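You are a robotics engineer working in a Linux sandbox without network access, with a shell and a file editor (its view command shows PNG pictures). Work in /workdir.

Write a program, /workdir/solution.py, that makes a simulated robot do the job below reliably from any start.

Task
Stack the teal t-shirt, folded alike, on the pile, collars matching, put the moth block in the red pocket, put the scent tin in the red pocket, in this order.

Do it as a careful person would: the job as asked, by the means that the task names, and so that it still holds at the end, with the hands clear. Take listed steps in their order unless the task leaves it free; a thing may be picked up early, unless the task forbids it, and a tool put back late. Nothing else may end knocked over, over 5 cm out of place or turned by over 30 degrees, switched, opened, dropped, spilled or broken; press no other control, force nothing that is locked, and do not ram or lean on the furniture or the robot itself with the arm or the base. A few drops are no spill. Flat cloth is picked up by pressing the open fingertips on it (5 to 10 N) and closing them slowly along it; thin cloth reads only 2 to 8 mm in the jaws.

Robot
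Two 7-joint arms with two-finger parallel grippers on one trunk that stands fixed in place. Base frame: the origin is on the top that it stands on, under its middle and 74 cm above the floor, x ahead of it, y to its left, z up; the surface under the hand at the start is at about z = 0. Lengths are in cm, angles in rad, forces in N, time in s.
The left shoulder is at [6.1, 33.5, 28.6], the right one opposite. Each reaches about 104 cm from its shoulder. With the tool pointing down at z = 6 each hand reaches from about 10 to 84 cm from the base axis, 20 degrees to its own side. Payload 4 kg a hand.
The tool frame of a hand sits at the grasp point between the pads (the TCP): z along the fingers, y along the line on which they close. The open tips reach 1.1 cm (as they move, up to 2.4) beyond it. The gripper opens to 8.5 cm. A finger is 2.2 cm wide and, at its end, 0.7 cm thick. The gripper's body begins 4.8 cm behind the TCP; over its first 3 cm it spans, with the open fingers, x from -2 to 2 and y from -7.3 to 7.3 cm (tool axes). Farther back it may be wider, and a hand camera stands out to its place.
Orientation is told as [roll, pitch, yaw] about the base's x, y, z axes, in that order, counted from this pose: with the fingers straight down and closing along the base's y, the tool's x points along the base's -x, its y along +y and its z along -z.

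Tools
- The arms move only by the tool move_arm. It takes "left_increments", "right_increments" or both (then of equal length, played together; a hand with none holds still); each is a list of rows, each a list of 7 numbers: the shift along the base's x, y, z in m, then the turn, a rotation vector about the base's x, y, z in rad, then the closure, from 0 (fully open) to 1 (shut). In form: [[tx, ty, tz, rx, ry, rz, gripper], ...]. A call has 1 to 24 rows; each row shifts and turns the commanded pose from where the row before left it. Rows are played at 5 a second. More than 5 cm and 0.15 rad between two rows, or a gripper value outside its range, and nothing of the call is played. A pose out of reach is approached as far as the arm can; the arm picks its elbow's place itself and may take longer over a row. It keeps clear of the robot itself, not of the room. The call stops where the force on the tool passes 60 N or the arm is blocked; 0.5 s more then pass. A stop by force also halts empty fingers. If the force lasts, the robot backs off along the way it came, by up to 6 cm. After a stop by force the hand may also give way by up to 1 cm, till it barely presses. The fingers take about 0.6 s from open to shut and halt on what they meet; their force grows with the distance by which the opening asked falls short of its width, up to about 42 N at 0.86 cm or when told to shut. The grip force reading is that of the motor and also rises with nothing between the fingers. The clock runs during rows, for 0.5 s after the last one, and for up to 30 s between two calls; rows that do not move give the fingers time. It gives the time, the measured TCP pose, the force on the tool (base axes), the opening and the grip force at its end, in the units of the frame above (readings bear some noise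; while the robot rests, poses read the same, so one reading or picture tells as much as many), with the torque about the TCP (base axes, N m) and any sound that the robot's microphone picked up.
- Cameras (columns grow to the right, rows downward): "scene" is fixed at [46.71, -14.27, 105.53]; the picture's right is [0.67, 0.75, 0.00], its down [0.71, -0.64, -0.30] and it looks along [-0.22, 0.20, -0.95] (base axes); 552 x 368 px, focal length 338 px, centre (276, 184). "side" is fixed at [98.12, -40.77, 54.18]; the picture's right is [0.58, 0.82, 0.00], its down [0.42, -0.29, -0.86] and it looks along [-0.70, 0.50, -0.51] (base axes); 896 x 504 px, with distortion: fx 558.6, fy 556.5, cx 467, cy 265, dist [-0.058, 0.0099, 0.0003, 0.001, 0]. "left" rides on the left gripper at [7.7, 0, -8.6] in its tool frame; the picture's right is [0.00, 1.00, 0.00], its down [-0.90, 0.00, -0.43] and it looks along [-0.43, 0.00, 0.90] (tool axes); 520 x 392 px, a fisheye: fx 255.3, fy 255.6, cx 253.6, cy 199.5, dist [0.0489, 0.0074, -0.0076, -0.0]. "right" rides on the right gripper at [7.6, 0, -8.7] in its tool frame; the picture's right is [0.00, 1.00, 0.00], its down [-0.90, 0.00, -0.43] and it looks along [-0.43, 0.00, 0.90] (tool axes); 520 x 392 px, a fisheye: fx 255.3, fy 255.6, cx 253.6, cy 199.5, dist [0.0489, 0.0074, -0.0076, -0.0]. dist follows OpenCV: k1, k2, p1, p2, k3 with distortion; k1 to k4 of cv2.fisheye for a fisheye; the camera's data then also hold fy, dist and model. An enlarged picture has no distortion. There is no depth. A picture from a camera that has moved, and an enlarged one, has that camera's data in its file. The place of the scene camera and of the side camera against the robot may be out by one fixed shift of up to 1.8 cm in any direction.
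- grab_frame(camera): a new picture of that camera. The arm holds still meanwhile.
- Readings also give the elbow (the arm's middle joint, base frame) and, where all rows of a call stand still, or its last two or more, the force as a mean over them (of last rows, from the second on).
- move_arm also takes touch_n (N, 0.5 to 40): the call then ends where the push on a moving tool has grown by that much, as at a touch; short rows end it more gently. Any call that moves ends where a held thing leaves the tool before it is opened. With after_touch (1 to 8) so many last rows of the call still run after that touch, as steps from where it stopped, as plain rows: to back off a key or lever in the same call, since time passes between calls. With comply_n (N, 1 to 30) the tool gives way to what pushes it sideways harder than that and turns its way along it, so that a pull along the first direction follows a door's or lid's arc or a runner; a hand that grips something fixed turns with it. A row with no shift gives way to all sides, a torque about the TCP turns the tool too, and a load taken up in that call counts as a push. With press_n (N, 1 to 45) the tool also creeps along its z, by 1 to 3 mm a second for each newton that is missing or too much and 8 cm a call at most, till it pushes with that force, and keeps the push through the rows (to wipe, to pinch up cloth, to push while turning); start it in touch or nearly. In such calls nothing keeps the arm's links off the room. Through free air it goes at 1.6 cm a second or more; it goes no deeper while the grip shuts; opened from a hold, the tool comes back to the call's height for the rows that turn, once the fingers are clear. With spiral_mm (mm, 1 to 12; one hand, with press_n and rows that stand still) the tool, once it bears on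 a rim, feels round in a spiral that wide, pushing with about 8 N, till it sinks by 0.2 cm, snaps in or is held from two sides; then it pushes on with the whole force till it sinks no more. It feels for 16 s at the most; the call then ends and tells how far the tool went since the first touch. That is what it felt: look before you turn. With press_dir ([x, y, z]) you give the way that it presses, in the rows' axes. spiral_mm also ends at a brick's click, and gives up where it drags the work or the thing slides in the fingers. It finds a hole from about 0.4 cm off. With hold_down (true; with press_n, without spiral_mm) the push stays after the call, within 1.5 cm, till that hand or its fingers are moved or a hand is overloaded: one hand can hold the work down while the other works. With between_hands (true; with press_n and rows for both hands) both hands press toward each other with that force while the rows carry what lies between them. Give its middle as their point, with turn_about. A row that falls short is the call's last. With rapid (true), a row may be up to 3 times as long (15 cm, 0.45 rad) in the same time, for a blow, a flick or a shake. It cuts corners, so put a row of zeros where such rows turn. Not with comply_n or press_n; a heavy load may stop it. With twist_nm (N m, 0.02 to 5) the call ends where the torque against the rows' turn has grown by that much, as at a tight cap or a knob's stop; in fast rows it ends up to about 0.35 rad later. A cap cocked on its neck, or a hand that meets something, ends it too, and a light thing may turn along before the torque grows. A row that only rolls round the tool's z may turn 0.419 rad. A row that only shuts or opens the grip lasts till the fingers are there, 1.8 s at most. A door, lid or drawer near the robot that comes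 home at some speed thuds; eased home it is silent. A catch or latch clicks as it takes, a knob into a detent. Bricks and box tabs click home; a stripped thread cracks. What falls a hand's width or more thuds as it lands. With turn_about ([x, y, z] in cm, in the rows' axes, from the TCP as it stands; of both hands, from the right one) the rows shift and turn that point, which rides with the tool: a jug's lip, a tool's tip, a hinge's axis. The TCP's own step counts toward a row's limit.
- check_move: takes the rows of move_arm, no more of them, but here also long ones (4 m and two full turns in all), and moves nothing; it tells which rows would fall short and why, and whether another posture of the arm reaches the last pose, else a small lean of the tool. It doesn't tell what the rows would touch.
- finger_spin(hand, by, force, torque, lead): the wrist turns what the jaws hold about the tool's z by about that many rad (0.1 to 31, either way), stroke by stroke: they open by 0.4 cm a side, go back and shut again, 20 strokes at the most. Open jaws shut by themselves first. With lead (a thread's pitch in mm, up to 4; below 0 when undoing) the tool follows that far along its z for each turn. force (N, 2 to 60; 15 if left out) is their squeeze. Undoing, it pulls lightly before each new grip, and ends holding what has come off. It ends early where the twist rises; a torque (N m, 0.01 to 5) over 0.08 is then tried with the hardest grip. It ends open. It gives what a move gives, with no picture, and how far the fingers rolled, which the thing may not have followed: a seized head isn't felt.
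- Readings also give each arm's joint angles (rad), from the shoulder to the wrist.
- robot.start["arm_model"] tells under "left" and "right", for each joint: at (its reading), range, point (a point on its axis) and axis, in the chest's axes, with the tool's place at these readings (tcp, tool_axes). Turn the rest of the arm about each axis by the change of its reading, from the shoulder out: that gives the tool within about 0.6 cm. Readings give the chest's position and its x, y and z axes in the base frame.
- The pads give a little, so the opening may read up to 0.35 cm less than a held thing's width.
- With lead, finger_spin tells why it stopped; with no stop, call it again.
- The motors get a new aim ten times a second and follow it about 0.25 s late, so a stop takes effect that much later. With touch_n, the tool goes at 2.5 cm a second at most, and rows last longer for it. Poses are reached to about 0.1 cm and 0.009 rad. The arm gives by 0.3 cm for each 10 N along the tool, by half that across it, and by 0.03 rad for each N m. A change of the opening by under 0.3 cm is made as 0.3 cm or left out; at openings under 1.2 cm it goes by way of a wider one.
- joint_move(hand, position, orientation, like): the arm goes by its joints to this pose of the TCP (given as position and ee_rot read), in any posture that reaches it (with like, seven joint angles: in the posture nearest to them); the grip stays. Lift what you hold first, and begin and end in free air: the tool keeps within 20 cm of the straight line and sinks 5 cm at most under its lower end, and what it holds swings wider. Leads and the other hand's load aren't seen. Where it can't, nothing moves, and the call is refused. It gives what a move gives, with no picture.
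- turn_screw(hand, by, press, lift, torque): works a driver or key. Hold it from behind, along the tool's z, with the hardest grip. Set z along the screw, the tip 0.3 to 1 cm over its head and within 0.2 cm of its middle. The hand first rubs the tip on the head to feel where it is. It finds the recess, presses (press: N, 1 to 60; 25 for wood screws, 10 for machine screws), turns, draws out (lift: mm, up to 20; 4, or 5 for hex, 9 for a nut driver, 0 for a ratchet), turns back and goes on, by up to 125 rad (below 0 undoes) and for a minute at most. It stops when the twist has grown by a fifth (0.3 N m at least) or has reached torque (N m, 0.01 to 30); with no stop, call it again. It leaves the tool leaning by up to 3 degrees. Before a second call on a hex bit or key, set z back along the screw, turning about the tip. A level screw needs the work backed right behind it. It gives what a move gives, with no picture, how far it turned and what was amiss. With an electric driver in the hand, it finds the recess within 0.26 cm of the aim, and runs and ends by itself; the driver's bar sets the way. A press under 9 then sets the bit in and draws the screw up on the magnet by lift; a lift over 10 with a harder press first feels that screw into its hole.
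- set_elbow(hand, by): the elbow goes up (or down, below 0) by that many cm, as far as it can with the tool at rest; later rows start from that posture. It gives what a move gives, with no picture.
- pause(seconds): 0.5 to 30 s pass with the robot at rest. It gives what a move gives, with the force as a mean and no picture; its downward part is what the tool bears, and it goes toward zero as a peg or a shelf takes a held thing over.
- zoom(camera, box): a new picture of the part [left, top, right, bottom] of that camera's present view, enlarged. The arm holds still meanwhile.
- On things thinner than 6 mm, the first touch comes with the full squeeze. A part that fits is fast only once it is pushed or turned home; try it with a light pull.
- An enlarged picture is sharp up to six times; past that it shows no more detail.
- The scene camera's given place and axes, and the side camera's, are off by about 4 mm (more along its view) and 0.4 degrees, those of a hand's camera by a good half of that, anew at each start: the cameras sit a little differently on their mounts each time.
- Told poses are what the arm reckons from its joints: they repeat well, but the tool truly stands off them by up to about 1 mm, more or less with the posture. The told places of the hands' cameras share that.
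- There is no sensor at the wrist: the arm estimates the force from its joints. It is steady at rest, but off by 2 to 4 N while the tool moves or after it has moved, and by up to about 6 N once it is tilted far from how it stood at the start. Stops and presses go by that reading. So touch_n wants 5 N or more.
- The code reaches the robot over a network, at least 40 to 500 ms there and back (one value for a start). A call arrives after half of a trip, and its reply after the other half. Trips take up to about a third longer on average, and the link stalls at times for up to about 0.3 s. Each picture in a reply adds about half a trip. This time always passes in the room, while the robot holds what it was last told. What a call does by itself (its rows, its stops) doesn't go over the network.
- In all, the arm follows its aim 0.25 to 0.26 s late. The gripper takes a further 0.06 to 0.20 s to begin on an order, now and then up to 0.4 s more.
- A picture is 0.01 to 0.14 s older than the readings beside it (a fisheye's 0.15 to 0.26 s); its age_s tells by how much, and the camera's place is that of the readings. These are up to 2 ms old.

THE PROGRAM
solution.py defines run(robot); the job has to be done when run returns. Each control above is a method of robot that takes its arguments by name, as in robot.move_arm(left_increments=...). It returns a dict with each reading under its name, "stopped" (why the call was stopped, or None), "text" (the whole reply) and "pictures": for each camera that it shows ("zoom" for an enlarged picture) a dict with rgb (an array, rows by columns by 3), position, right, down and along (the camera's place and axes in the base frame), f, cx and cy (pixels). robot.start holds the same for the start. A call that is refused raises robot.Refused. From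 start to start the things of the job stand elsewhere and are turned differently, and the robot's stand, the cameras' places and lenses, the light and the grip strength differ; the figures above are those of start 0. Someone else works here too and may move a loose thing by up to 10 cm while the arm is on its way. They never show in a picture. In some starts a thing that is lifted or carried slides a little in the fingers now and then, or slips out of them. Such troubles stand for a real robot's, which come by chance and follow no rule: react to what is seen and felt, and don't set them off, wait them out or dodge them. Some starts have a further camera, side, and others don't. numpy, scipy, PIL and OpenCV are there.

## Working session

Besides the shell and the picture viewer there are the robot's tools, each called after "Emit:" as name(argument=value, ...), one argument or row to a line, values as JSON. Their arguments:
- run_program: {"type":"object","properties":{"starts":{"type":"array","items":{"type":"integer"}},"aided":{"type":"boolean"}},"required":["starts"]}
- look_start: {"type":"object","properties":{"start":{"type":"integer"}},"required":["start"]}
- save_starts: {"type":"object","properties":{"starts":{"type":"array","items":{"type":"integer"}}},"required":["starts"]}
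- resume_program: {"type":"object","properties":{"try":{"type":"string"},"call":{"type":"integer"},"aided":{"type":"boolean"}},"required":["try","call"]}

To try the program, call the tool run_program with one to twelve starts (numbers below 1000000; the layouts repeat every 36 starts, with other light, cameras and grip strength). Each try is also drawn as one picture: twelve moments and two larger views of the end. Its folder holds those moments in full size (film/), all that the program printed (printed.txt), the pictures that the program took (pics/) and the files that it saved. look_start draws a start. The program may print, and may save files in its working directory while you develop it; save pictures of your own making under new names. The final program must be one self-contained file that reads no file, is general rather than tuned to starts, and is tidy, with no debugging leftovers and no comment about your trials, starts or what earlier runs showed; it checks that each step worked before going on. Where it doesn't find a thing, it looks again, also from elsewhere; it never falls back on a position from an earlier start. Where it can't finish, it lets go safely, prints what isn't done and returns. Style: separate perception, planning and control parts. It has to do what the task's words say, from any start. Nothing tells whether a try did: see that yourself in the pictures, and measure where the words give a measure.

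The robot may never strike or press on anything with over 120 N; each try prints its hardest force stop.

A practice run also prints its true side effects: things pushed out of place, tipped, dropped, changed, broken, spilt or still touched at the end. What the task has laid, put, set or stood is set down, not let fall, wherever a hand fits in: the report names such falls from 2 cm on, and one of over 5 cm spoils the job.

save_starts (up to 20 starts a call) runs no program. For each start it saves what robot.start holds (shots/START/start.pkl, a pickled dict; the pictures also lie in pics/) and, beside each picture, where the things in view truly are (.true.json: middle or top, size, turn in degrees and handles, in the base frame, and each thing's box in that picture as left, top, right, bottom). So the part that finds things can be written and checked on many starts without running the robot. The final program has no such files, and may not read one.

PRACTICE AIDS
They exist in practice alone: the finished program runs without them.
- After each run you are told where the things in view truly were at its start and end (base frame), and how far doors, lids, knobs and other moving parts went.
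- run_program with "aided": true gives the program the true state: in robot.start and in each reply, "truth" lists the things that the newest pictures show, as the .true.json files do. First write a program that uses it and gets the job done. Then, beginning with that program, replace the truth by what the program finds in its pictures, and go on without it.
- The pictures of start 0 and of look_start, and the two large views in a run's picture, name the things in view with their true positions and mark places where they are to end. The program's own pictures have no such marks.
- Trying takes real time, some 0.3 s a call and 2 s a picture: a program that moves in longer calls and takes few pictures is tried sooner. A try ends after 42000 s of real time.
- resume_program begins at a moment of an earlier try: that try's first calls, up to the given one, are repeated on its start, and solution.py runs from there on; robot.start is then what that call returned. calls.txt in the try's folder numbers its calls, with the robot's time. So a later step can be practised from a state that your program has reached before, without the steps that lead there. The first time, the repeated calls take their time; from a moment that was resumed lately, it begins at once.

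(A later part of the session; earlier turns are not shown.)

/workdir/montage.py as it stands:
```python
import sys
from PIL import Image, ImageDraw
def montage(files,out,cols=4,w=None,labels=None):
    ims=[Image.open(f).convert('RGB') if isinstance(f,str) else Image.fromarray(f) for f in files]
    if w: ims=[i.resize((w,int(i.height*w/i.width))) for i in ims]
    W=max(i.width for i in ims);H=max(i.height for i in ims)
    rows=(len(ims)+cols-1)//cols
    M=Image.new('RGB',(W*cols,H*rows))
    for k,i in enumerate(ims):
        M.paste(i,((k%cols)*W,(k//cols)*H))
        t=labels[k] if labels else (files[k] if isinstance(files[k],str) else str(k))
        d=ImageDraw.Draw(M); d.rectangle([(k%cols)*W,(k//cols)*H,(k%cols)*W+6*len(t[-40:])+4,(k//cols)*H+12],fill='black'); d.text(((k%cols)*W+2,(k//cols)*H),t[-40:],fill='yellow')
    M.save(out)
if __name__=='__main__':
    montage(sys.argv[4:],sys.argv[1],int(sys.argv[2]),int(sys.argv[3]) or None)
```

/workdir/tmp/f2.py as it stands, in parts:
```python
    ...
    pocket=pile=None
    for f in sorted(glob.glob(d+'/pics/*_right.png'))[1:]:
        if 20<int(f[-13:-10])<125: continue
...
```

Emit:
run_program(
  starts=[50,40,86,81,76,73,74,75,77,114,79,80],
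  aided=true,
)

```text
start 50: the program ran to its end; ended at 73 s after 35 calls; force stops 0; side effects: none; picture: runs/014_start50/film.png
truly, at the start (base frame, cm): teal t-shirt middle [33.6, 39.1, 3.2], its own corners (two of the hem, then the upper outer ends) [[31.2, 46.7, 0.1], [33.7, 39.9, 0.1], [25.1, 32.0, 0.1], [39.7, 46.3, 0.1]], the middle of its top edge [33.3, 30.5, 0.5], 21% lying open; moth block middle [16.5, -19.0, 1.5], turned -102.0 degrees; red pocket top [44.2, -19.6, 0.6], turned 82.0 degrees; scent tin middle [7.7, -17.1, 1.6], turned -102.0 degrees; linen tray middle [42.6, -31.0, 1.6], turned 82.0 degrees; folded orange t-shirt middle [42.1, -34.7, 3.7], turned 82.0 degrees; folded blue t-shirt middle [42.0, -33.6, 1.6], turned 81.0 degrees; long dish middle [12.1, -18.0, 0.6], turned -102.0 degrees
truly, at the end (base frame, cm): teal t-shirt middle [33.6, 39.1, 3.2], its own corners (two of the hem, then the upper outer ends) [[31.2, 46.7, 0.1], [33.7, 39.9, 0.1], [25.1, 32.0, 0.1], [39.7, 46.3, 0.1]], the middle of its top edge [33.3, 30.5, 0.5], 21% lying open; moth block middle [47.0, -19.7, 1.7], turned -98.0 degrees; red pocket top [44.2, -19.6, 0.6], turned 82.0 degrees; scent tin middle [38.0, -18.5, 1.8], turned -87.0 degrees; folded orange t-shirt middle [42.1, -34.7, 3.7], turned 82.0 degrees; linen tray middle [42.6, -31.0, 1.6], turned 82.0 degrees; folded blue t-shirt middle [42.0, -33.6, 1.6], turned 81.0 degrees; long dish middle [12.1, -18.0, 0.6], turned -102.0 degrees
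Done.

start 40: the program ran to its end; ended at 76 s after 38 calls; force stops 0; side effects: none; picture: runs/014_start40/film.png
truly, at the start (base frame, cm): teal t-shirt middle [53.4, 28.7, 3.2], its own corners (two of the hem, then the upper outer ends) [[52.1, 36.5, 0.1], [53.6, 29.4, 0.1], [44.0, 22.8, 0.1], [60.5, 34.9, 0.1]], the middle of its top edge [51.9, 20.1, 0.5], 21% lying open; moth block middle [26.0, -59.0, 1.5], turned 179.0 degrees; red pocket top [54.9, -30.3, 0.6], turned 81.0 degrees; scent tin middle [26.1, -50.0, 1.6], turned 179.0 degrees; long dish middle [26.1, -54.5, 0.6], turned 179.0 degrees
truly, at the end (base frame, cm): teal t-shirt middle [53.4, 28.7, 3.2], its own corners (two of the hem, then the upper outer ends) [[52.1, 36.5, 0.1], [53.6, 29.4, 0.1], [44.0, 22.8, 0.1], [60.5, 34.9, 0.1]], the middle of its top edge [51.9, 20.1, 0.5], 21% lying open; moth block middle [58.1, -30.6, 1.7], turned -99.0 degrees; red pocket top [54.9, -30.3, 0.6], turned 81.0 degrees; scent tin middle [49.2, -29.2, 1.8], turned -79.0 degrees; folded orange t-shirt middle [52.5, -45.4, 3.7], turned 81.0 degrees; linen tray middle [53.1, -41.6, 1.6], turned 81.0 degrees; folded blue t-shirt middle [52.5, -44.2, 1.6], turned 80.0 degrees; long dish middle [26.1, -54.5, 0.6], turned 179.0 degrees
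Done.

start 86: the program ran to its end; ended at 88 s after 46 calls; force stops 0; side effects: none; picture: runs/014_start86/film.png
truly, at the start (base frame, cm): teal t-shirt middle [33.6, 39.1, 3.2], its own corners (two of the hem, then the upper outer ends) [[31.3, 46.7, 0.1], [33.8, 39.9, 0.1], [25.1, 32.0, 0.1], [39.8, 46.3, 0.1]], the middle of its top edge [33.4, 30.4, 0.5], 21% lying open; moth block middle [16.5, -19.0, 1.5], turned -102.0 degrees; red pocket top [44.2, -19.6, 0.6], turned 82.0 degrees; scent tin middle [7.7, -17.1, 1.6], turned -102.0 degrees; linen tray middle [42.6, -31.0, 1.6], turned 82.0 degrees; folded orange t-shirt middle [42.1, -34.7, 3.7], turned 82.0 degrees; long dish middle [12.1, -18.0, 0.6], turned -102.0 degrees; folded blue t-shirt middle [42.0, -33.6, 1.6], turned 81.0 degrees
truly, at the end (base frame, cm): teal t-shirt middle [33.6, 39.1, 3.2], its own corners (two of the hem, then the upper outer ends) [[31.3, 46.7, 0.1], [33.8, 39.9, 0.1], [25.1, 32.0, 0.1], [39.8, 46.3, 0.1]], the middle of its top edge [33.4, 30.4, 0.5], 21% lying open; moth block middle [43.8, -18.8, 1.7], turned 82.0 degrees; red pocket top [44.2, -19.6, 0.6], turned 82.0 degrees; scent tin middle [51.5, -20.6, 1.8], turned -105.0 degrees; folded orange t-shirt middle [42.1, -34.7, 3.7], turned 82.0 degrees; linen tray middle [42.6, -31.0, 1.6], turned 82.0 degrees; folded blue t-shirt middle [42.0, -33.6, 1.6], turned 81.0 degrees; long dish middle [12.1, -18.0, 0.6], turned -102.0 degrees
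Trying again: a move was stopped: stopped in row 20 (right hand): the held thing left the tool; the commanded pose is now the measured one.
Done.

start 81: the program ran to its end; ended at 163 s after 83 calls; force stops 0; side effects: none; picture: runs/014_start81/film.png
truly, at the start (base frame, cm): teal t-shirt middle [35.9, 39.0, 3.2], its own corners (two of the hem, then the upper outer ends) [[36.4, 46.9, 0.1], [36.3, 39.6, 0.1], [25.5, 35.3, 0.1], [44.2, 43.5, 0.1]], the middle of its top edge [32.6, 31.0, 0.5], 21% lying open; moth block middle [7.5, -12.6, 1.5], turned 70.0 degrees; red pocket top [40.3, -18.4, 0.6], turned 95.0 degrees; scent tin middle [15.9, -15.7, 1.6], turned 70.0 degrees; linen tray middle [41.3, -29.8, 1.6], turned 95.0 degrees; folded orange t-shirt middle [41.7, -33.6, 3.7], turned 96.0 degrees; long dish middle [11.7, -14.2, 0.6], turned 70.0 degrees
truly, at the end (base frame, cm): teal t-shirt middle [35.9, 39.0, 3.2], its own corners (two of the hem, then the upper outer ends) [[36.4, 46.9, 0.1], [36.3, 39.6, 0.1], [25.5, 35.3, 0.1], [44.2, 43.5, 0.1]], the middle of its top edge [32.6, 31.0, 0.5], 21% lying open; moth block middle [43.1, -18.4, 1.7], turned 95.0 degrees; red pocket top [40.3, -18.4, 0.6], turned 95.0 degrees; scent tin middle [34.0, -18.8, 1.8], turned 123.0 degrees; folded orange t-shirt middle [41.7, -33.6, 3.7], turned 96.0 degrees; linen tray middle [41.3, -29.8, 1.6], turned 95.0 degrees; folded blue t-shirt middle [41.3, -33.5, 1.6], turned 95.0 degrees; long dish middle [11.7, -14.2, 0.6], turned 70.0 degrees
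Trying again: the moth block is not in the hand.
Done.

start 76: the program ran to its end; ended at 105 s after 51 calls; force stops 0; side effects: none; picture: runs/014_start76/film.png
truly, at the start (base frame, cm): teal t-shirt middle [53.4, 28.7, 3.2], its own corners (two of the hem, then the upper outer ends) [[52.1, 36.5, 0.1], [53.6, 29.4, 0.1], [44.0, 22.8, 0.1], [60.5, 34.9, 0.1]], the middle of its top edge [51.9, 20.1, 0.5], 21% lying open; moth block middle [26.0, -59.0, 1.5], turned 179.0 degrees; red pocket top [54.9, -30.3, 0.6], turned 81.0 degrees; scent tin middle [26.1, -50.0, 1.6], turned 179.0 degrees; long dish middle [26.1, -54.5, 0.6], turned 179.0 degrees
truly, at the end (base frame, cm): teal t-shirt middle [53.4, 28.7, 3.2], its own corners (two of the hem, then the upper outer ends) [[52.1, 36.5, 0.1], [53.6, 29.4, 0.1], [44.0, 22.8, 0.1], [60.5, 34.9, 0.1]], the middle of its top edge [51.9, 20.1, 0.5], 21% lying open; moth block middle [57.5, -30.4, 1.7], turned 81.0 degrees; red pocket top [54.9, -30.3, 0.6], turned 81.0 degrees; scent tin middle [48.7, -28.8, 1.8], turned -80.0 degrees; folded orange t-shirt middle [52.5, -45.4, 3.7], turned 81.0 degrees; linen tray middle [53.1, -41.6, 1.6], turned 81.0 degrees; folded blue t-shirt middle [52.5, -44.2, 1.6], turned 80.0 degrees; long dish middle [26.1, -54.5, 0.6], turned 179.0 degrees
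Done.

start 73: the program ran to its end; ended at 451 s after 261 calls; force stops 0; side effects: none; picture: runs/014_start73/film.png
truly, at the start (base frame, cm): teal t-shirt middle [50.7, 38.8, 3.2], its own corners (two of the hem, then the upper outer ends) [[47.5, 46.0, 0.1], [50.8, 39.5, 0.1], [43.1, 30.7, 0.1], [56.0, 46.6, 0.1]], the middle of its top edge [51.4, 30.1, 0.5], 21% lying open; moth block middle [26.9, -29.7, 1.5], turned -80.0 degrees; red pocket top [54.7, -17.9, 0.6], turned 76.0 degrees; scent tin middle [18.1, -31.2, 1.6], turned -80.0 degrees; folded orange t-shirt middle [50.9, -32.7, 3.7], turned 76.0 degrees; linen tray middle [51.8, -29.0, 1.6], turned 76.0 degrees; folded blue t-shirt middle [51.0, -31.8, 1.6], turned 75.0 degrees; long dish middle [22.5, -30.5, 0.6], turned -80.0 degrees
truly, at the end (base frame, cm): teal t-shirt middle [50.7, 38.8, 3.2], its own corners (two of the hem, then the upper outer ends) [[47.5, 46.0, 0.1], [50.8, 39.5, 0.1], [43.1, 30.7, 0.1], [56.0, 46.6, 0.1]], the middle of its top edge [51.4, 30.1, 0.5], 21% lying open; moth block middle [49.4, -16.8, 1.7], turned -104.0 degrees; red pocket top [54.7, -17.9, 0.6], turned 76.0 degrees; scent tin middle [56.1, -18.1, 1.8], turned -16.0 degrees; folded orange t-shirt middle [50.9, -32.7, 3.7], turned 76.0 degrees; linen tray middle [51.8, -29.0, 1.6], turned 76.0 degrees; folded blue t-shirt middle [51.0, -31.8, 1.6], turned 75.0 degrees; long dish middle [22.5, -30.5, 0.6], turned -80.0 degrees
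Trying again: dropped on purpose.
Trying again: the moth block does not keep its place.
Trying again: the moth block does not keep its place.
Trying again: the moth block does not keep its place.
Trying again: the moth block does not keep its place.
Done.

start 74: the program ran to its end; ended at 101 s after 54 calls; force stops 0; side effects: none; picture: runs/014_start74/film.png
truly, at the start (base frame, cm): teal t-shirt middle [43.0, 53.0, 3.2], its own corners (two of the hem, then the upper outer ends) [[43.6, 60.9, 0.1], [43.4, 53.6, 0.1], [32.5, 49.4, 0.1], [51.4, 57.4, 0.1]], the middle of its top edge [39.6, 45.0, 0.5], 21% lying open; moth block middle [19.2, -26.5, 1.5], turned 145.0 degrees; red pocket top [53.9, -10.2, 0.6], turned 81.0 degrees; scent tin middle [24.4, -19.1, 1.6], turned 145.0 degrees; folded orange t-shirt middle [51.5, -25.3, 3.7], turned 81.0 degrees; linen tray middle [52.0, -21.6, 1.6], turned 81.0 degrees; folded blue t-shirt middle [51.4, -24.1, 1.6], turned 80.0 degrees
truly, at the end (base frame, cm): teal t-shirt middle [43.0, 53.0, 3.2], its own corners (two of the hem, then the upper outer ends) [[43.6, 60.9, 0.1], [43.4, 53.6, 0.1], [32.5, 49.4, 0.1], [51.4, 57.4, 0.1]], the middle of its top edge [39.6, 45.0, 0.5], 21% lying open; moth block middle [56.6, -11.4, 1.7], turned 81.0 degrees; red pocket top [53.9, -10.2, 0.6], turned 81.0 degrees; scent tin middle [47.9, -9.1, 1.8], turned -172.0 degrees; folded orange t-shirt middle [51.5, -25.3, 3.7], turned 81.0 degrees; linen tray middle [52.0, -21.6, 1.6], turned 81.0 degrees; folded blue t-shirt middle [51.4, -24.1, 1.6], turned 80.0 degrees; long dish middle [21.8, -22.8, 0.6], turned 145.0 degrees
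Trying again: dropped on purpose.
Done.

start 75: the program ran to its end; ended at 69 s after 37 calls; force stops 0; side effects: moth block was let fall 3 cm into its place; picture: runs/014_start75/film.png
truly, at the start (base frame, cm): teal t-shirt middle [47.1, 30.6, 3.2], its own corners (two of the hem, then the upper outer ends) [[44.8, 38.3, 0.1], [47.3, 31.4, 0.1], [38.6, 23.6, 0.1], [53.3, 37.8, 0.1]], the middle of its top edge [46.8, 22.0, 0.5], 21% lying open; moth block middle [21.4, -38.2, 1.5], turned 15.0 degrees; red pocket top [55.6, -22.8, 0.6], turned 89.0 degrees; scent tin middle [23.7, -46.9, 1.6], turned 15.0 degrees; long dish middle [22.6, -42.6, 0.6], turned 15.0 degrees
truly, at the end (base frame, cm): teal t-shirt middle [47.1, 30.6, 3.2], its own corners (two of the hem, then the upper outer ends) [[44.8, 38.3, 0.1], [47.3, 31.4, 0.1], [38.6, 23.6, 0.1], [53.3, 37.8, 0.1]], the middle of its top edge [46.8, 22.0, 0.5], 21% lying open; moth block middle [46.5, -22.8, 1.7], turned 90.0 degrees; red pocket top [55.6, -22.8, 0.6], turned 89.0 degrees; scent tin middle [58.9, -23.4, 1.8], turned 122.0 degrees; folded orange t-shirt middle [55.4, -38.1, 3.7], turned 89.0 degrees; linen tray middle [55.4, -34.3, 1.6], turned 89.0 degrees; folded blue t-shirt middle [55.2, -37.5, 1.6], turned 88.0 degrees; long dish middle [22.6, -42.6, 0.6], turned 15.0 degrees
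Trying again: dropped on purpose.
Done.

start 77: the program ran to its end; ended at 69 s after 37 calls; force stops 0; side effects: scent tin was let fall 5 cm into its place; picture: runs/014_start77/film.png
truly, at the start (base frame, cm): teal t-shirt middle [52.2, 41.8, 3.2], its own corners (two of the hem, then the upper outer ends) [[50.1, 49.5, 0.1], [52.4, 42.5, 0.1], [43.4, 35.0, 0.1], [58.6, 48.7, 0.1]], the middle of its top edge [51.6, 33.1, 0.5], 20% lying open; moth block middle [31.8, -34.8, 1.5], turned -173.0 degrees; red pocket top [52.4, -23.8, 0.6], turned 91.0 degrees; scent tin middle [30.6, -25.9, 1.6], turned -173.0 degrees; folded orange t-shirt middle [52.8, -39.1, 3.7], turned 92.0 degrees; linen tray middle [52.7, -35.3, 1.6], turned 91.0 degrees; folded blue t-shirt middle [52.5, -38.7, 1.6], turned 91.0 degrees; long dish middle [31.2, -30.3, 0.6], turned -173.0 degrees
truly, at the end (base frame, cm): teal t-shirt middle [52.2, 41.8, 3.2], its own corners (two of the hem, then the upper outer ends) [[50.1, 49.5, 0.1], [52.4, 42.5, 0.1], [43.4, 35.0, 0.1], [58.6, 48.7, 0.1]], the middle of its top edge [51.6, 33.1, 0.5], 20% lying open; moth block middle [55.8, -23.8, 1.7], turned -89.0 degrees; red pocket top [52.4, -23.8, 0.6], turned 91.0 degrees; scent tin middle [44.1, -23.9, 1.8], turned -77.0 degrees; folded orange t-shirt middle [52.8, -39.1, 3.7], turned 92.0 degrees; linen tray middle [52.7, -35.3, 1.6], turned 91.0 degrees; folded blue t-shirt middle [52.5, -38.7, 1.6], turned 91.0 degrees; long dish middle [31.2, -30.3, 0.6], turned -173.0 degrees
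Trying again: dropped on purpose.
Done.

start 114: the program ran to its end; ended at 114 s after 54 calls; force stops 0; side effects: none; picture: runs/014_start114/film.png
truly, at the start (base frame, cm): teal t-shirt middle [40.9, 29.0, 3.2], its own corners (two of the hem, then the upper outer ends) [[39.5, 36.8, 0.1], [41.1, 29.7, 0.1], [31.6, 23.0, 0.1], [47.9, 35.4, 0.1]], the middle of its top edge [39.5, 20.4, 0.5], 21% lying open; moth block middle [25.7, -43.4, 1.5], turned 179.0 degrees; red pocket top [54.5, -20.9, 0.6], turned 85.0 degrees; scent tin middle [25.9, -34.4, 1.6], turned 179.0 degrees; folded orange t-shirt middle [53.2, -36.1, 3.7], turned 85.0 degrees; folded blue t-shirt middle [53.1, -35.2, 1.6], turned 84.0 degrees; linen tray middle [53.5, -32.3, 1.6], turned 85.0 degrees; long dish middle [25.8, -38.9, 0.6], turned 179.0 degrees
truly, at the end (base frame, cm): teal t-shirt middle [40.9, 29.0, 3.2], its own corners (two of the hem, then the upper outer ends) [[39.5, 36.8, 0.1], [41.1, 29.7, 0.1], [31.6, 23.0, 0.1], [47.9, 35.4, 0.1]], the middle of its top edge [39.5, 20.4, 0.5], 21% lying open; moth block middle [57.8, -21.3, 1.7], turned -95.0 degrees; red pocket top [54.5, -20.9, 0.6], turned 85.0 degrees; scent tin middle [48.7, -20.5, 1.8], turned 3.0 degrees; folded orange t-shirt middle [53.2, -36.1, 3.7], turned 85.0 degrees; linen tray middle [53.5, -32.3, 1.6], turned 85.0 degrees; folded blue t-shirt middle [53.1, -35.2, 1.6], turned 84.0 degrees; long dish middle [25.8, -38.9, 0.6], turned 179.0 degrees
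Trying again: dropped on purpose.
Done.

start 79: the program ran to its end; ended at 225 s after 119 calls; force stops 0; side effects: none; picture: runs/014_start79/film.png
truly, at the start (base frame, cm): teal t-shirt middle [43.1, 36.7, 3.2], its own corners (two of the hem, then the upper outer ends) [[42.7, 44.6, 0.1], [43.5, 37.4, 0.1], [33.2, 31.8, 0.1], [50.9, 42.2, 0.1]], the middle of its top edge [40.8, 28.3, 0.5], 21% lying open; moth block middle [16.7, -18.7, 1.5], turned 79.0 degrees; red pocket top [49.2, -22.7, 0.6], turned 97.0 degrees; scent tin middle [25.6, -20.4, 1.6], turned 79.0 degrees; long dish middle [21.2, -19.6, 0.6], turned 79.0 degrees
truly, at the end (base frame, cm): teal t-shirt middle [43.1, 36.7, 3.2], its own corners (two of the hem, then the upper outer ends) [[42.7, 44.6, 0.1], [43.5, 37.4, 0.1], [33.2, 31.8, 0.1], [50.9, 42.2, 0.1]], the middle of its top edge [40.8, 28.3, 0.5], 21% lying open; moth block middle [32.7, -23.9, 2.1], turned -173.0 degrees; red pocket top [49.1, -22.7, 0.6], turned 97.0 degrees; scent tin middle [25.5, -20.4, 1.6], turned 79.0 degrees; folded orange t-shirt middle [51.1, -37.8, 3.7], turned 98.0 degrees; linen tray middle [50.6, -34.1, 1.6], turned 97.0 degrees; folded blue t-shirt middle [50.7, -37.9, 1.6], turned 97.0 degrees; long dish middle [21.1, -19.5, 0.6], turned 79.0 degrees
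Trying again: dropped on purpose.
Trying again: the moth block is not in the hand.
Trying again: the moth block is not in the hand.
Trying again: the moth block is not in the hand.
Trying again: the moth block was not found.
Trying again: the moth block was not found.
Trying again: the moth block was not found.
Stopped: the moth block was not seen in the pocket.
Not done: putting the moth block in the red pocket; putting the scent tin in the red pocket.

start 80: the program ran to its end; ended at 85 s after 48 calls; force stops 0; side effects: none; picture: runs/014_start80/film.png
truly, at the start (base frame, cm): teal t-shirt middle [43.7, 27.3, 3.2], its own corners (two of the hem, then the upper outer ends) [[45.4, 35.0, 0.1], [44.2, 27.8, 0.1], [32.9, 25.2, 0.1], [52.6, 30.4, 0.1]], the middle of its top edge [39.3, 19.8, 0.5], 20% lying open; moth block middle [20.4, -35.4, 1.5], turned 22.0 degrees; red pocket top [50.8, -37.4, 0.6], turned 93.0 degrees; scent tin middle [23.7, -43.8, 1.6], turned 22.0 degrees; long dish middle [22.1, -39.6, 0.6], turned 22.0 degrees; linen tray middle [51.4, -48.9, 1.6], turned 93.0 degrees; folded orange t-shirt middle [51.7, -52.6, 3.7], turned 94.0 degrees
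truly, at the end (base frame, cm): teal t-shirt middle [43.7, 27.3, 3.2], its own corners (two of the hem, then the upper outer ends) [[45.4, 35.0, 0.1], [44.2, 27.8, 0.1], [32.9, 25.2, 0.1], [52.6, 30.4, 0.1]], the middle of its top edge [39.3, 19.8, 0.5], 20% lying open; moth block middle [54.2, -37.9, 1.7], turned 93.0 degrees; red pocket top [50.8, -37.4, 0.6], turned 93.0 degrees; scent tin middle [45.1, -38.4, 1.8], turned 127.0 degrees; folded orange t-shirt middle [51.7, -52.6, 3.7], turned 94.0 degrees; linen tray middle [51.4, -48.9, 1.6], turned 93.0 degrees; folded blue t-shirt middle [51.2, -52.4, 1.6], turned 93.0 degrees; long dish middle [22.1, -39.6, 0.6], turned 22.0 degrees
Trying again: the moth block is not in the hand.
Done.
```

```bash
cd /workdir; cat > dev/stowlog.py <<'E'
import sys,re,ast
for l in open(f'/workdir/runs/{sys.argv[1]}/log.txt'):
    if l.startswith('GRASP'):
        print('   ',re.sub(r'np.float64|array|Pose|(?<=\.\d\d)\d+','',l.strip())[:130]); continue
    m=re.match(r'#(\d+) \[\d+s\] (\S+) (\w+) real \d+ (.*)',l)
    if not m or not int(sys.argv[2])<=int(m[1])<=int(sys.argv[3]): continue
    if m[3]=='grab_frame':
        T=ast.literal_eval(m[4][m[4].index('} {')+2:]); print(m[1],m[2][:28],'PIC',{k[:4]:(v['centre'],v.get('yaw')) for k,v in T.items() if k[:4]!='teal'})
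    elif m[3]=='move_arm': print(m[1],m[2][:18],re.sub(r' q \[.*|stopped in|the commanded.*one','',m[4])[:150])
E
python3 dev/stowlog.py 014_start79 12 70 | head -90
```

```text
12 look<look_down<is_in_pocket PIC {'moth': ([16.7, -18.7, 1.5], 79.0), 'scen': ([25.6, -20.4, 1.6], 79.0)}
    GRASP moth block (xy=([ 16.90, -18.54]), z=(0.96), heading=(1.41), lean=([-0.03, -0.25]), gap=(7.0))
14 look<hover_over<_hover_over PIC {'moth': ([16.7, -18.7, 1.5], 79.0), 'scen': ([25.6, -20.4, 1.6], 79.0)}
    GRASP moth block (xy=([ 16.78, -18.57]), z=(0.96), heading=(1.40), lean=([-0.04, -0.25]), gap=(7.0))
15 pick<stow<_run_cod sim 1.4   | r [17.0 -17.1 6.8] w 7.0 g 0.1 F [-0.4 0.0 0.0]
16 pick<stow<_run_cod sim 2.1   | r [16.9 -17.9 3.3] w 7.0 g 0.1 F [0.0 0.4 1.7]
17 pick<stow<_run_cod sim 1.2   | r [16.9 -18.0 3.3] w 5.0 g 26.4 F [-0.4 -0.6 2.0]
18 _deliver2<stow<_ru sim 2.7   | r [32.2 -24.3 8.0] w 5.0 g 31.9 F [-1.9 -0.1 0.2]
19 _deliver2<stow<_ru sim 1.0   | r [32.1 -24.1 8.2] w 7.48 g 0.1 F [-0.7 -1.3 -0.6]
20 let_go<stow<_run_c sim 1.3   | l [38.7 32.1 46.4] w 8.53 g 0.0 F [-1.5 0.4 1.0]
21 rise<let_go<stow sim 1.2   | r [32.1 -24.2 18.3] w 8.48 g 0.0 F [0.0 -1.2 -0.3]
23 look<look_down<is_in_pocket PIC {'moth': ([32.8, -23.6, 2.3], 115.0), 'scen': ([25.6, -20.4, 1.6], 79.0)}
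    GRASP moth block (xy=([ 16.78, -18.57]), z=(1.49), heading=(-0.16), lean=([-0.37,  0.06]), gap=(5.0))
25 look<hover_over<_hover_over PIC {'moth': ([32.8, -23.6, 2.3], 115.0), 'scen': ([25.6, -20.4, 1.6], 79.0)}
26 rise<look_down<loc sim 1.3   | r [21.0 -19.2 14.3] w 8.48 g 0.0 F [-0.3 -1.6 -2.1]
28 look<look_down<locate PIC {'moth': ([32.8, -23.6, 2.3], 115.0), 'scen': ([25.6, -20.4, 1.6], 79.0)}
    GRASP moth block (xy=([ 33.10, -23.55]), z=(1.08), heading=(0.16), lean=([8.76e-16, 1.44e-16]), gap=(5.0))
30 look<hover_over<_hover_over PIC {'moth': ([32.8, -23.6, 2.3], 115.0), 'scen': ([25.6, -20.4, 1.6], 79.0)}
    GRASP moth block (xy=([ 32.75, -23.74]), z=(1.08), heading=(0.14), lean=([8.78e-16, 1.29e-16]), gap=(5.0))
31 pick<stow<_run_cod sim 1.4   | r [32.7 -23.7 6.9] w 5.0 g 0.1 F [-0.5 0.1 0.9]
32 pick<stow<_run_cod sim 2.0   | r [32.8 -23.7 3.5] w 5.0 g 0.1 F [-1.0 -2.0 1.4]
33 pick<stow<_run_cod sim 1.3   | r [32.8 -23.8 3.4] w 2.28 g 0.0 F [-0.3 -0.8 -0.7]
34 let_go<stow<_run_c sim 2.0   | l [38.7 32.1 46.4] w 8.53 g 0.0 F [-1.3 0.2 0.9]
35 rise<let_go<stow sim 1.5   | r [32.8 -23.7 18.5] w 5.0 g 0.1 F [-0.8 -1.0 -0.9]
36 look_down<is_in_po sim 1.4   | r [32.8 -23.7 19.5] w 8.48 g 0.1 F [-0.7 -2.6 -1.6]
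38 look<look_down<is_in_pocket PIC {'moth': ([32.8, -23.8, 2.1], -178.0), 'scen': ([25.5, -20.4, 1.6], 79.0)}
    GRASP moth block (xy=([ 32.75, -23.74]), z=(0.68), heading=(1.71), lean=([-1.29e-16,  8.78e-16]), gap=(7.0))
40 look<hover_over<_hover_over PIC {'moth': ([32.8, -23.8, 2.1], -178.0), 'scen': ([25.5, -20.4, 1.6], 79.0)}
    GRASP moth block (xy=([ 32.97 , -23.90]), z=(0.68), heading=(-1.38), lean=([ 1.62e-16, -8.73e-16]), gap=(7.0))
41 pick<stow<_run_cod sim 5.2   | r [33.0 -24.0 6.6] w 7.2 g 0.0 F [0.3 -0.8 1.5]
42 pick<stow<_run_cod sim 2.0   | r [32.9 -24.0 3.1] w 7.15 g 0.0 F [-0.3 -1.7 2.0]
43 pick<stow<_run_cod sim 1.3   | r [33.2 -23.9 3.2] w 6.2 g 32.7 F [1.8 -0.5 2.5]
44 let_go<stow<_run_c sim 6.6   | l [38.7 32.1 46.4] w 8.53 g 0.1 F [-1.3 0.2 1.0]
45 rise<let_go<stow sim 1.5   | r [33.0 -23.9 18.4] w 7.76 g 0.1 F [-1.9 -2.1 -2.2]
46 look_down<is_in_po sim 1.3   | r [33.0 -23.9 19.4] w 8.53 g 0.1 F [-0.9 -1.7 -2.3]
48 look<look_down<is_in_pocket PIC {'moth': ([32.7, -23.8, 2.1], 173.0), 'scen': ([25.5, -20.4, 1.6], 79.0)}
    GRASP moth block (xy=([ 32.97 , -23.90]), z=(1.08), heading=(0.18), lean=([8.73e-16, 1.62e-16]), gap=(5.0))
50 look<hover_over<_hover_over PIC {'moth': ([32.7, -23.8, 2.1], 173.0), 'scen': ([25.5, -20.4, 1.6], 79.0)}
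    GRASP moth block (xy=([ 32.61, -23.88 ]), z=(1.08), heading=(0.12), lean=([8.81e-16, 1.11e-16]), gap=(5.0))
51 pick<stow<_run_cod sim 1.6   | r [32.6 -23.9 7.1] w 5.04 g 0.1 F [-0.5 -0.6 0.1]
52 pick<stow<_run_cod sim 2.1   | r [32.7 -23.9 3.4] w 5.04 g 0.0 F [-0.5 -1.1 0.8]
53 pick<stow<_run_cod sim 1.3   | r [32.7 -23.9 3.5] w 2.24 g 0.1 F [-0.2 -1.2 0.1]
54 let_go<stow<_run_c sim 1.4   | l [38.7 32.1 46.4] w 8.53 g 0.1 F [-1.4 0.3 0.6]
55 rise<let_go<stow sim 1.4   | r [32.6 -23.8 18.5] w 5.04 g 0.2 F [-1.2 -1.1 -1.8]
56 look_down<is_in_po sim 1.4   | r [32.6 -23.8 19.4] w 8.53 g 0.0 F [-1.1 -1.1 -2.3]
58 look<look_down<is_in_pocket PIC {'moth': ([32.7, -23.9, 2.1], -173.0), 'scen': ([25.5, -20.4, 1.6], 79.0)}
    GRASP moth block (xy=([ 32.61, -23.88 ]), z=(0.68), heading=(1.69), lean=([-1.11e-16,  8.81e-16]), gap=(7.0))
60 look<hover_over<_hover_over PIC {'moth': ([32.7, -23.9, 2.1], -173.0), 'scen': ([25.5, -20.4, 1.6], 79.0)}
61 rise<look_down<loc sim 1.2   | r [32.6 -23.9 14.4] w 8.53 g 0.1 F [0.3 -1.2 -0.8]
63 look<look_down<locate PIC {'moth': ([32.7, -23.9, 2.1], -173.0), 'scen': ([25.5, -20.4, 1.6], 79.0)}
65 look<look_down<locate PIC {'moth': ([32.7, -23.9, 2.1], -173.0), 'scen': ([25.5, -20.4, 1.6], 79.0)}
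67 look<look_down<locate PIC {'moth': ([32.7, -23.9, 2.1], -173.0), 'scen': ([25.5, -20.4, 1.6], 79.0)}
69 look<look_down<locate PIC {'moth': ([32.7, -23.9, 2.1], -173.0), 'scen': ([25.5, -20.4, 1.6], 79.0)}
    GRASP moth block (xy=([ 32.61, -23.88 ]), z=(0.68), heading=(1.69), lean=([-1.11e-16,  8.81e-16]), gap=(7.0))
    GRASP moth block (xy=([ 32.61, -23.88 ]), z=(0.68), heading=(1.69), lean=([-1.11e-16,  8.81e-16]), gap=(7.0))
```

```bash
cd /workdir && python3 dev/stowlog.py 014_start73 15 45 | head -32; echo; python3 dev/stowlog.py 014_start81 12 70 | head -60; ls runs/014_start79/pics runs/014_start73/pics runs/014_start81/pics | grep -E "right.png|:" | tr '\n' ' ' | sed 's/_right.png//g' | cut -c1-1500
```

```text
    GRASP moth block (xy=([ 26.89, -29.82]), z=(1.19), heading=(-1.41), lean=([ 0.07, -0.47]), gap=(7.0))
    GRASP moth block (xy=([ 27.03, -29.63]), z=(1.17), heading=(-1.42), lean=([ 0.06, -0.45]), gap=(7.0))
15 pick<stow<_run_cod sim 1.5   | r [26.7 -27.1 6.8] w 7.04 g 0.1 F [-0.1 -0.3 1.0]
16 pick<stow<_run_cod sim 2.2   | r [26.8 -28.6 3.3] w 7.04 g 0.0 F [-0.5 -0.6 1.6]
17 pick<stow<_run_cod sim 1.3   | r [26.9 -28.5 3.4] w 5.0 g 19.3 F [0.4 -1.5 4.8]
18 _deliver2<stow<_ru sim 2.9   | r [42.2 -13.8 8.0] w 5.0 g 21.4 F [-1.2 -0.8 -0.1]
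19 _deliver2<stow<_ru sim 1.1   | r [42.0 -13.8 8.2] w 7.51 g 0.0 F [0.0 -0.9 -0.3]
20 let_go<stow<_run_c sim 1.2   | l [38.8 32.0 46.4] w 8.52 g 0.1 F [-1.1 -0.4 -0.2]
21 rise<let_go<stow sim 1.3   | r [42.1 -13.8 18.3] w 8.48 g 0.1 F [-0.3 -1.0 0.0]
23 look<look_down<is_in_pocket PIC {'moth': ([41.8, -15.0, 4.3], -104.0), 'scen': ([18.1, -31.2, 1.6], -80.0)}
    GRASP moth block (xy=([ 27.03, -29.63]), z=(1.23), heading=(0.14), lean=([-0.13, -0.02]), gap=(5.0))
25 look<hover_over<_hover_over PIC {'moth': ([41.8, -15.0, 4.3], -104.0), 'scen': ([18.1, -31.2, 1.6], -80.0)}
26 rise<look_down<loc sim 1.3   | r [28.6 -29.4 14.3] w 8.48 g 0.1 F [0.7 -0.6 0.2]
28 look<look_down<locate PIC {'moth': ([41.8, -15.0, 4.3], -104.0), 'scen': ([18.1, -31.2, 1.6], -80.0)}
30 look<look_down<locate PIC {'moth': ([41.8, -15.0, 4.3], -104.0), 'scen': ([18.1, -31.2, 1.6], -80.0)}
32 look<look_down<locate PIC {'moth': ([41.8, -15.0, 4.3], -104.0), 'scen': ([18.1, -31.2, 1.6], -80.0)}
    GRASP moth block (xy=([ 41.16, -13.58]), z=(0.68), heading=(1.38), lean=([1.61e-16, 8.73e-16]), gap=(7.0))
34 look<hover_over<_hover_over PIC {'moth': ([41.8, -15.0, 4.3], -104.0), 'scen': ([18.1, -31.2, 1.6], -80.0)}
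35 rise<look_down<loc sim 1.2   | r [41.2 -13.6 14.4] w 8.48 g 0.1 F [-0.6 0.4 -0.2]
37 look<look_down<locate PIC {'moth': ([41.8, -15.0, 4.3], -104.0), 'scen': ([18.1, -31.2, 1.6], -80.0)}
39 look<look_down<locate PIC {'moth': ([41.8, -15.0, 4.3], -104.0), 'scen': ([18.1, -31.2, 1.6], -80.0)}
41 look<look_down<locate PIC {'moth': ([41.8, -15.0, 4.3], -104.0), 'scen': ([18.1, -31.2, 1.6], -80.0)}
    GRASP moth block (xy=([ 41.25, -13.66]), z=(0.68), heading=(1.39), lean=([1.56e-16, 8.74e-16]), gap=(7.0))
43 look<hover_over<_hover_over PIC {'moth': ([41.8, -15.0, 4.3], -104.0), 'scen': ([18.1, -31.2, 1.6], -80.0)}
44 rise<look_down<loc sim 1.4   | r [41.2 -13.6 14.4] w 8.48 g 0.1 F [1.2 0.0 0.6]
    GRASP moth block (xy=([ 41.21, -13.61]), z=(0.68), heading=(1.38), lean=([1.62e-16, 8.73e-16]), gap=(7.0))
    GRASP moth block (xy=([ 41.33, -12.13]), z=(0.68), heading=(1.45), lean=([9.83e-17, 8.82e-16]), gap=(7.0))
    GRASP moth block (xy=([ 41.23 , -13.62]), z=(0.68), heading=(1.40), lean=([1.48e-16, 8.75e-16]), gap=(7.0))
    GRASP moth block (xy=([ 41.23 , -13.62]), z=(0.68), heading=(1.40), lean=([1.48e-16, 8.75e-16]), gap=(7.0))
    GRASP moth block (xy=([ 41.24, -13.61]), z=(0.68), heading=(1.37), lean=([1.71e-16, 8.71e-16]), gap=(7.0))
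    GRASP moth block (xy=([ 41.33, -12.12]), z=(0.68), heading=(1.43), lean=([1.17e-16, 8.80e-16]), gap=(7.0))
    GRASP moth block (xy=([ 41.16, -13.63]), z=(0.68), heading=(1.37), lean=([1.70e-16, 8.71e-16]), gap=(7.0))

    GRASP moth block (xy=([  7.33, -12.66]), z=(1.45), heading=(-0.36), lean=([ 0.31, -0.12]), gap=(5.0))
    GRASP moth block (xy=([  7.36, -12.68]), z=(1.45), heading=(-0.36), lean=([ 0.31, -0.12]), gap=(5.0))
12 pick<stow<_run_cod sim 1.5   | r [5.6 -12.0 7.2] w 5.05 g 0.1 F [0.4 -0.1 1.8]
13 pick<stow<_run_cod sim 2.2   | r [6.6 -12.4 3.7] w 5.05 g 0.0 F [0.9 -0.2 0.8]
14 pick<stow<_run_cod sim 1.8   | r [6.6 -12.3 3.7] w 3.0 g 22.1 F [-0.2 -0.8 1.0]
15 deliver<_deliver2< sim 3.5   | r [33.2 -7.2 8.4] w 3.0 g 21.5 F [0.8 -1.4 0.4]
16 deliver<_deliver2< sim 2.7   | r [33.1 -7.4 3.3] w 3.0 g 21.8 F [0.2 -0.6 0.6]
17 deliver<_deliver2< sim 1.8   | r [32.9 -5.3 9.4] w 4.53 g 0.1 F [-0.5 0.4 -0.5]
18 rise<look_down<is_ sim 0.9   | r [32.9 -5.3 14.3] w 4.53 g 0.0 F [0.1 0.2 0.0]
19 look_down<is_in_po sim 1.3   | r [32.9 -5.3 15.2] w 8.53 g 0.0 F [0.7 -0.2 -0.1]
21 look<look_down<is_in_pocket PIC {'moth': ([33.2, -8.3, 1.1], 5.0), 'scen': ([15.9, -15.7, 1.6], 70.0)}
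    GRASP moth block (xy=([33.19, -8.10]), z=(0.68), heading=(0.08), lean=([8.85e-16, 7.50e-17]), gap=(7.0))
23 look<hover_over<_hover_over PIC {'moth': ([33.2, -8.3, 1.1], 5.0), 'scen': ([15.9, -15.7, 1.6], 70.0)}
    GRASP moth block (xy=([33.33 , -8.46]), z=(0.68), heading=(0.06), lean=([8.86e-16, 5.96e-17]), gap=(7.0))
24 pick<stow<_run_cod sim 1.5   | r [33.4 -8.5 6.5] w 7.0 g 0.1 F [-0.3 -0.8 0.6]
25 pick<stow<_run_cod sim 2.0   | r [33.3 -8.5 3.2] w 7.0 g 0.0 F [0.6 0.2 0.5]
26 pick<stow<_run_cod sim 1.3   | r [33.3 -8.5 3.0] w 4.28 g 0.1 F [0.4 -1.3 -0.3]
27 let_go<stow<_run_c sim 1.5   | l [38.7 32.0 46.4] w 8.53 g 0.0 F [-0.3 0.1 -0.9]
28 rise<let_go<stow sim 1.6   | r [33.3 -8.4 18.4] w 5.8 g 0.0 F [-0.1 -1.2 0.1]
29 look_down<is_in_po sim 1.3   | r [33.3 -8.5 19.4] w 8.47 g 0.1 F [-0.4 -0.2 0.9]
31 look<look_down<is_in_pocket PIC {'moth': ([29.2, -11.6, 1.1], 5.0), 'scen': ([15.9, -15.7, 1.6], 70.0)}
    GRASP moth block (xy=([33.33 , -8.46]), z=(1.08), heading=(1.63), lean=([-5.96e-17,  8.86e-16]), gap=(5.0))
33 look<hover_over<_hover_over PIC {'moth': ([29.2, -11.6, 1.1], 5.0), 'scen': ([15.9, -15.7, 1.6], 70.0)}
    GRASP moth block (xy=([ 29.36, -11.50]), z=(1.08), heading=(1.68), lean=([-1.01e-16,  8.82e-16]), gap=(5.0))
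35 look<hover_over<_hover_over PIC {'moth': ([29.2, -11.6, 1.1], 5.0), 'scen': ([15.9, -15.7, 1.6], 70.0)}
    GRASP moth block (xy=([ 29.20, -11.66]), z=(1.08), heading=(1.64), lean=([-6.55e-17,  8.85e-16]), gap=(5.0))
36 pick<stow<_run_cod sim 1.4   | r [29.1 -11.6 6.9] w 5.0 g 0.1 F [0.1 -1.4 -0.1]
37 pick<stow<_run_cod sim 2.0   | r [29.2 -11.7 3.6] w 5.0 g 0.2 F [0.4 0.1 0.1]
38 pick<stow<_run_cod sim 1.3   | r [29.2 -11.7 3.6] w 3.0 g 23.9 F [-0.6 -0.1 3.6]
39 deliver<_deliver2< sim 2.8   | r [33.2 -8.1 8.2] w 3.0 g 23.5 F [-0.8 -0.1 -0.2]
40 deliver<_deliver2< sim 3.0 STOP  row 2 (right hand): the force on the tool changed by as much as was asked; the commanded pose now lies on the row's line, as far along a
41 deliver<_deliver2< sim 1.9   | r [33.2 -8.1 9.6] w 4.55 g 0.1 F [-0.6 0.0 -0.7]
42 rise<look_down<is_ sim 0.8   | r [33.1 -8.1 14.4] w 4.55 g 0.1 F [0.6 -0.4 0.4]
43 look_down<is_in_po sim 1.4   | r [33.1 -8.2 15.4] w 8.53 g 0.3 F [0.1 -0.6 -0.5]
45 look<look_down<is_in_pocket PIC {'moth': ([33.2, -7.9, 1.1], 5.0), 'scen': ([15.9, -15.7, 1.6], 70.0)}
    GRASP moth block (xy=([33.19, -8.10]), z=(1.08), heading=(1.65), lean=([-7.50e-17,  8.85e-16]), gap=(5.0))
47 look<hover_over<_hover_over PIC {'moth': ([33.2, -7.9, 1.1], 5.0), 'scen': ([15.9, -15.7, 1.6], 70.0)}
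    GRASP moth block (xy=([33.33, -8.09]), z=(1.08), heading=(1.65), lean=([-7.70e-17,  8.84e-16]), gap=(5.0))
48 pick<stow<_run_cod sim 1.4   | r [33.4 -8.1 7.0] w 5.05 g 0.0 F [-0.3 -1.2 0.1]
49 pick<stow<_run_cod sim 2.0   | r [33.3 -8.2 3.5] w 5.05 g 0.1 F [-1.3 -0.8 0.0]
50 pick<stow<_run_cod sim 1.9   | r [33.3 -8.0 3.5] w 3.0 g 21.3 F [-0.8 -1.2 0.2]
51 deliver<_deliver2< sim 3.5   | r [33.3 -8.1 8.2] w 3.0 g 22.2 F [-0.6 -1.4 0.4]
52 deliver<_deliver2< sim 3.0 STOP  row 2 (right hand): the force on the tool changed by as much as was asked; the commanded pose now lies on the row's line, as far along a
53 deliver<_deliver2< sim 1.9   | r [33.2 -8.1 9.6] w 4.55 g 0.0 F [0.8 -1.4 -0.2]
54 rise<look_down<is_ sim 0.8   | r [33.1 -8.1 14.4] w 4.55 g 0.1 F [-0.9 -0.9 0.4]
55 look_down<is_in_po sim 1.4   | r [33.1 -8.1 15.3] w 8.53 g 0.0 F [0.9 -0.9 -0.1]
57 look<look_down<is_in_pocket PIC {'moth': ([33.1, -8.0, 1.1], 5.0), 'scen': ([15.9, -15.7, 1.6], 70.0)}
    GRASP moth block (xy=([33.19, -8.10]), z=(0.68), heading=(0.08), lean=([8.85e-16, 7.50e-17]), gap=(7.0))
59 look<hover_over<_hover_over PIC {'moth': ([33.1, -8.0, 1.1], 5.0), 'scen': ([15.9, -15.7, 1.6], 70.0)}
    GRASP moth block (xy=([33.30, -8.10]), z=(0.68), heading=(0.08), lean=([8.85e-16, 7.10e-17]), gap=(7.0))
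60 pick<stow<_run_cod sim 1.5   | r [33.4 -8.0 6.6] w 7.05 g 0.2 F [-0.6 -0.1 0.7]
61 pick<stow<_run_cod sim 2.0   | r [33.2 -8.1 3.1] w 7.05 g 0.1 F [-0.6 -1.4 1.4]
62 pick<stow<_run_cod sim 1.8   | r [33.4 -8.1 3.2] w 5.0 g 22.0 F [-1.1 -0.9 1.2]
63 deliver<_deliver2< sim 4.7   | r [43.1 -18.3 7.8] w 5.0 g 22.5 F [0.6 -1.2 0.2]
64 deliver<_deliver2< sim 2.7 STOP  row 1 (right hand): the force on the tool changed by as much as was asked; the commanded pose now lies on the row's line, as far along a
65 deliver<_deliver2< sim 1.8   | r [43.1 -18.3 9.7] w 6.53 g 0.1 F [-0.4 -1.3 0.0]
66 rise<look_down<is_ sim 0.8   | r [43.0 -18.4 14.5] w 6.53 g 0.1 F [-0.6 -0.9 -0.5]
67 look_down<is_in_po sim 1.4   | r [43.1 -18.3 15.4] w 8.53 g 0.1 F [-1.1 -1.2 -0.8]
69 look<look_down<is_in_pocket PIC {'moth': ([43.1, -18.4, 1.7], 95.0), 'scen': ([15.9, -15.7, 1.6], 70.0)}
    GRASP scent tin (xy=([ 15.89, -15.72]), z=(1.17), heading=(0.74), lean=([-0.13, -0.12]), gap=(5.6))
runs/014_start73/pics: 000 005 007 009 016 019 031 033 037 039 041 044 048 050 052 055 059 061 063 066 070 072 074 077 080 082 085 087 091 093 095 099 101 105 107 109 111 115 117 120 122 125 127 129 132 135 137 140 142 145 148 150 152 156 158 160 163 166 169 171 173 176 179 181 183 186 189 191 193 195 199 201 203 205 208 210 212 214 218 220 222 225 227 231 233 235 237 240 242 245 247 250 252 254 256 260 262 264 266 269 271 273 276 278 280 282 285 288 290 300 runs/014_start79/pics: 000 005 007 009 015 018 029 031 035 037 047 050 061 063 073 076 080 082 084 087 090 092 095 098 101 104 106 109 111 114 116 118 122 124 128 130 132 134 137 139 141 145 runs/014_start81/pics: 000 005 007 012 015 028 030 040 043 045 058 060 073 076 089 091 093 105 
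```

```bash
cd /workdir && python3 - <<'E'
import sys; sys.path[:0]=['/workdir','/workdir/dev']
from PIL import Image
import numpy as np
from montage import montage
F=[('79','029'),('79','037'),('79','050'),('79','063'),('79','076'),('79','080'),('73','031'),('73','044')]
montage([f'runs/014_start{a}/pics/{b}_right.png' for a,b in F],'tmp/m.png',4,440,[a+' '+b for a,b in F])
E
```

```text
(no output)
```

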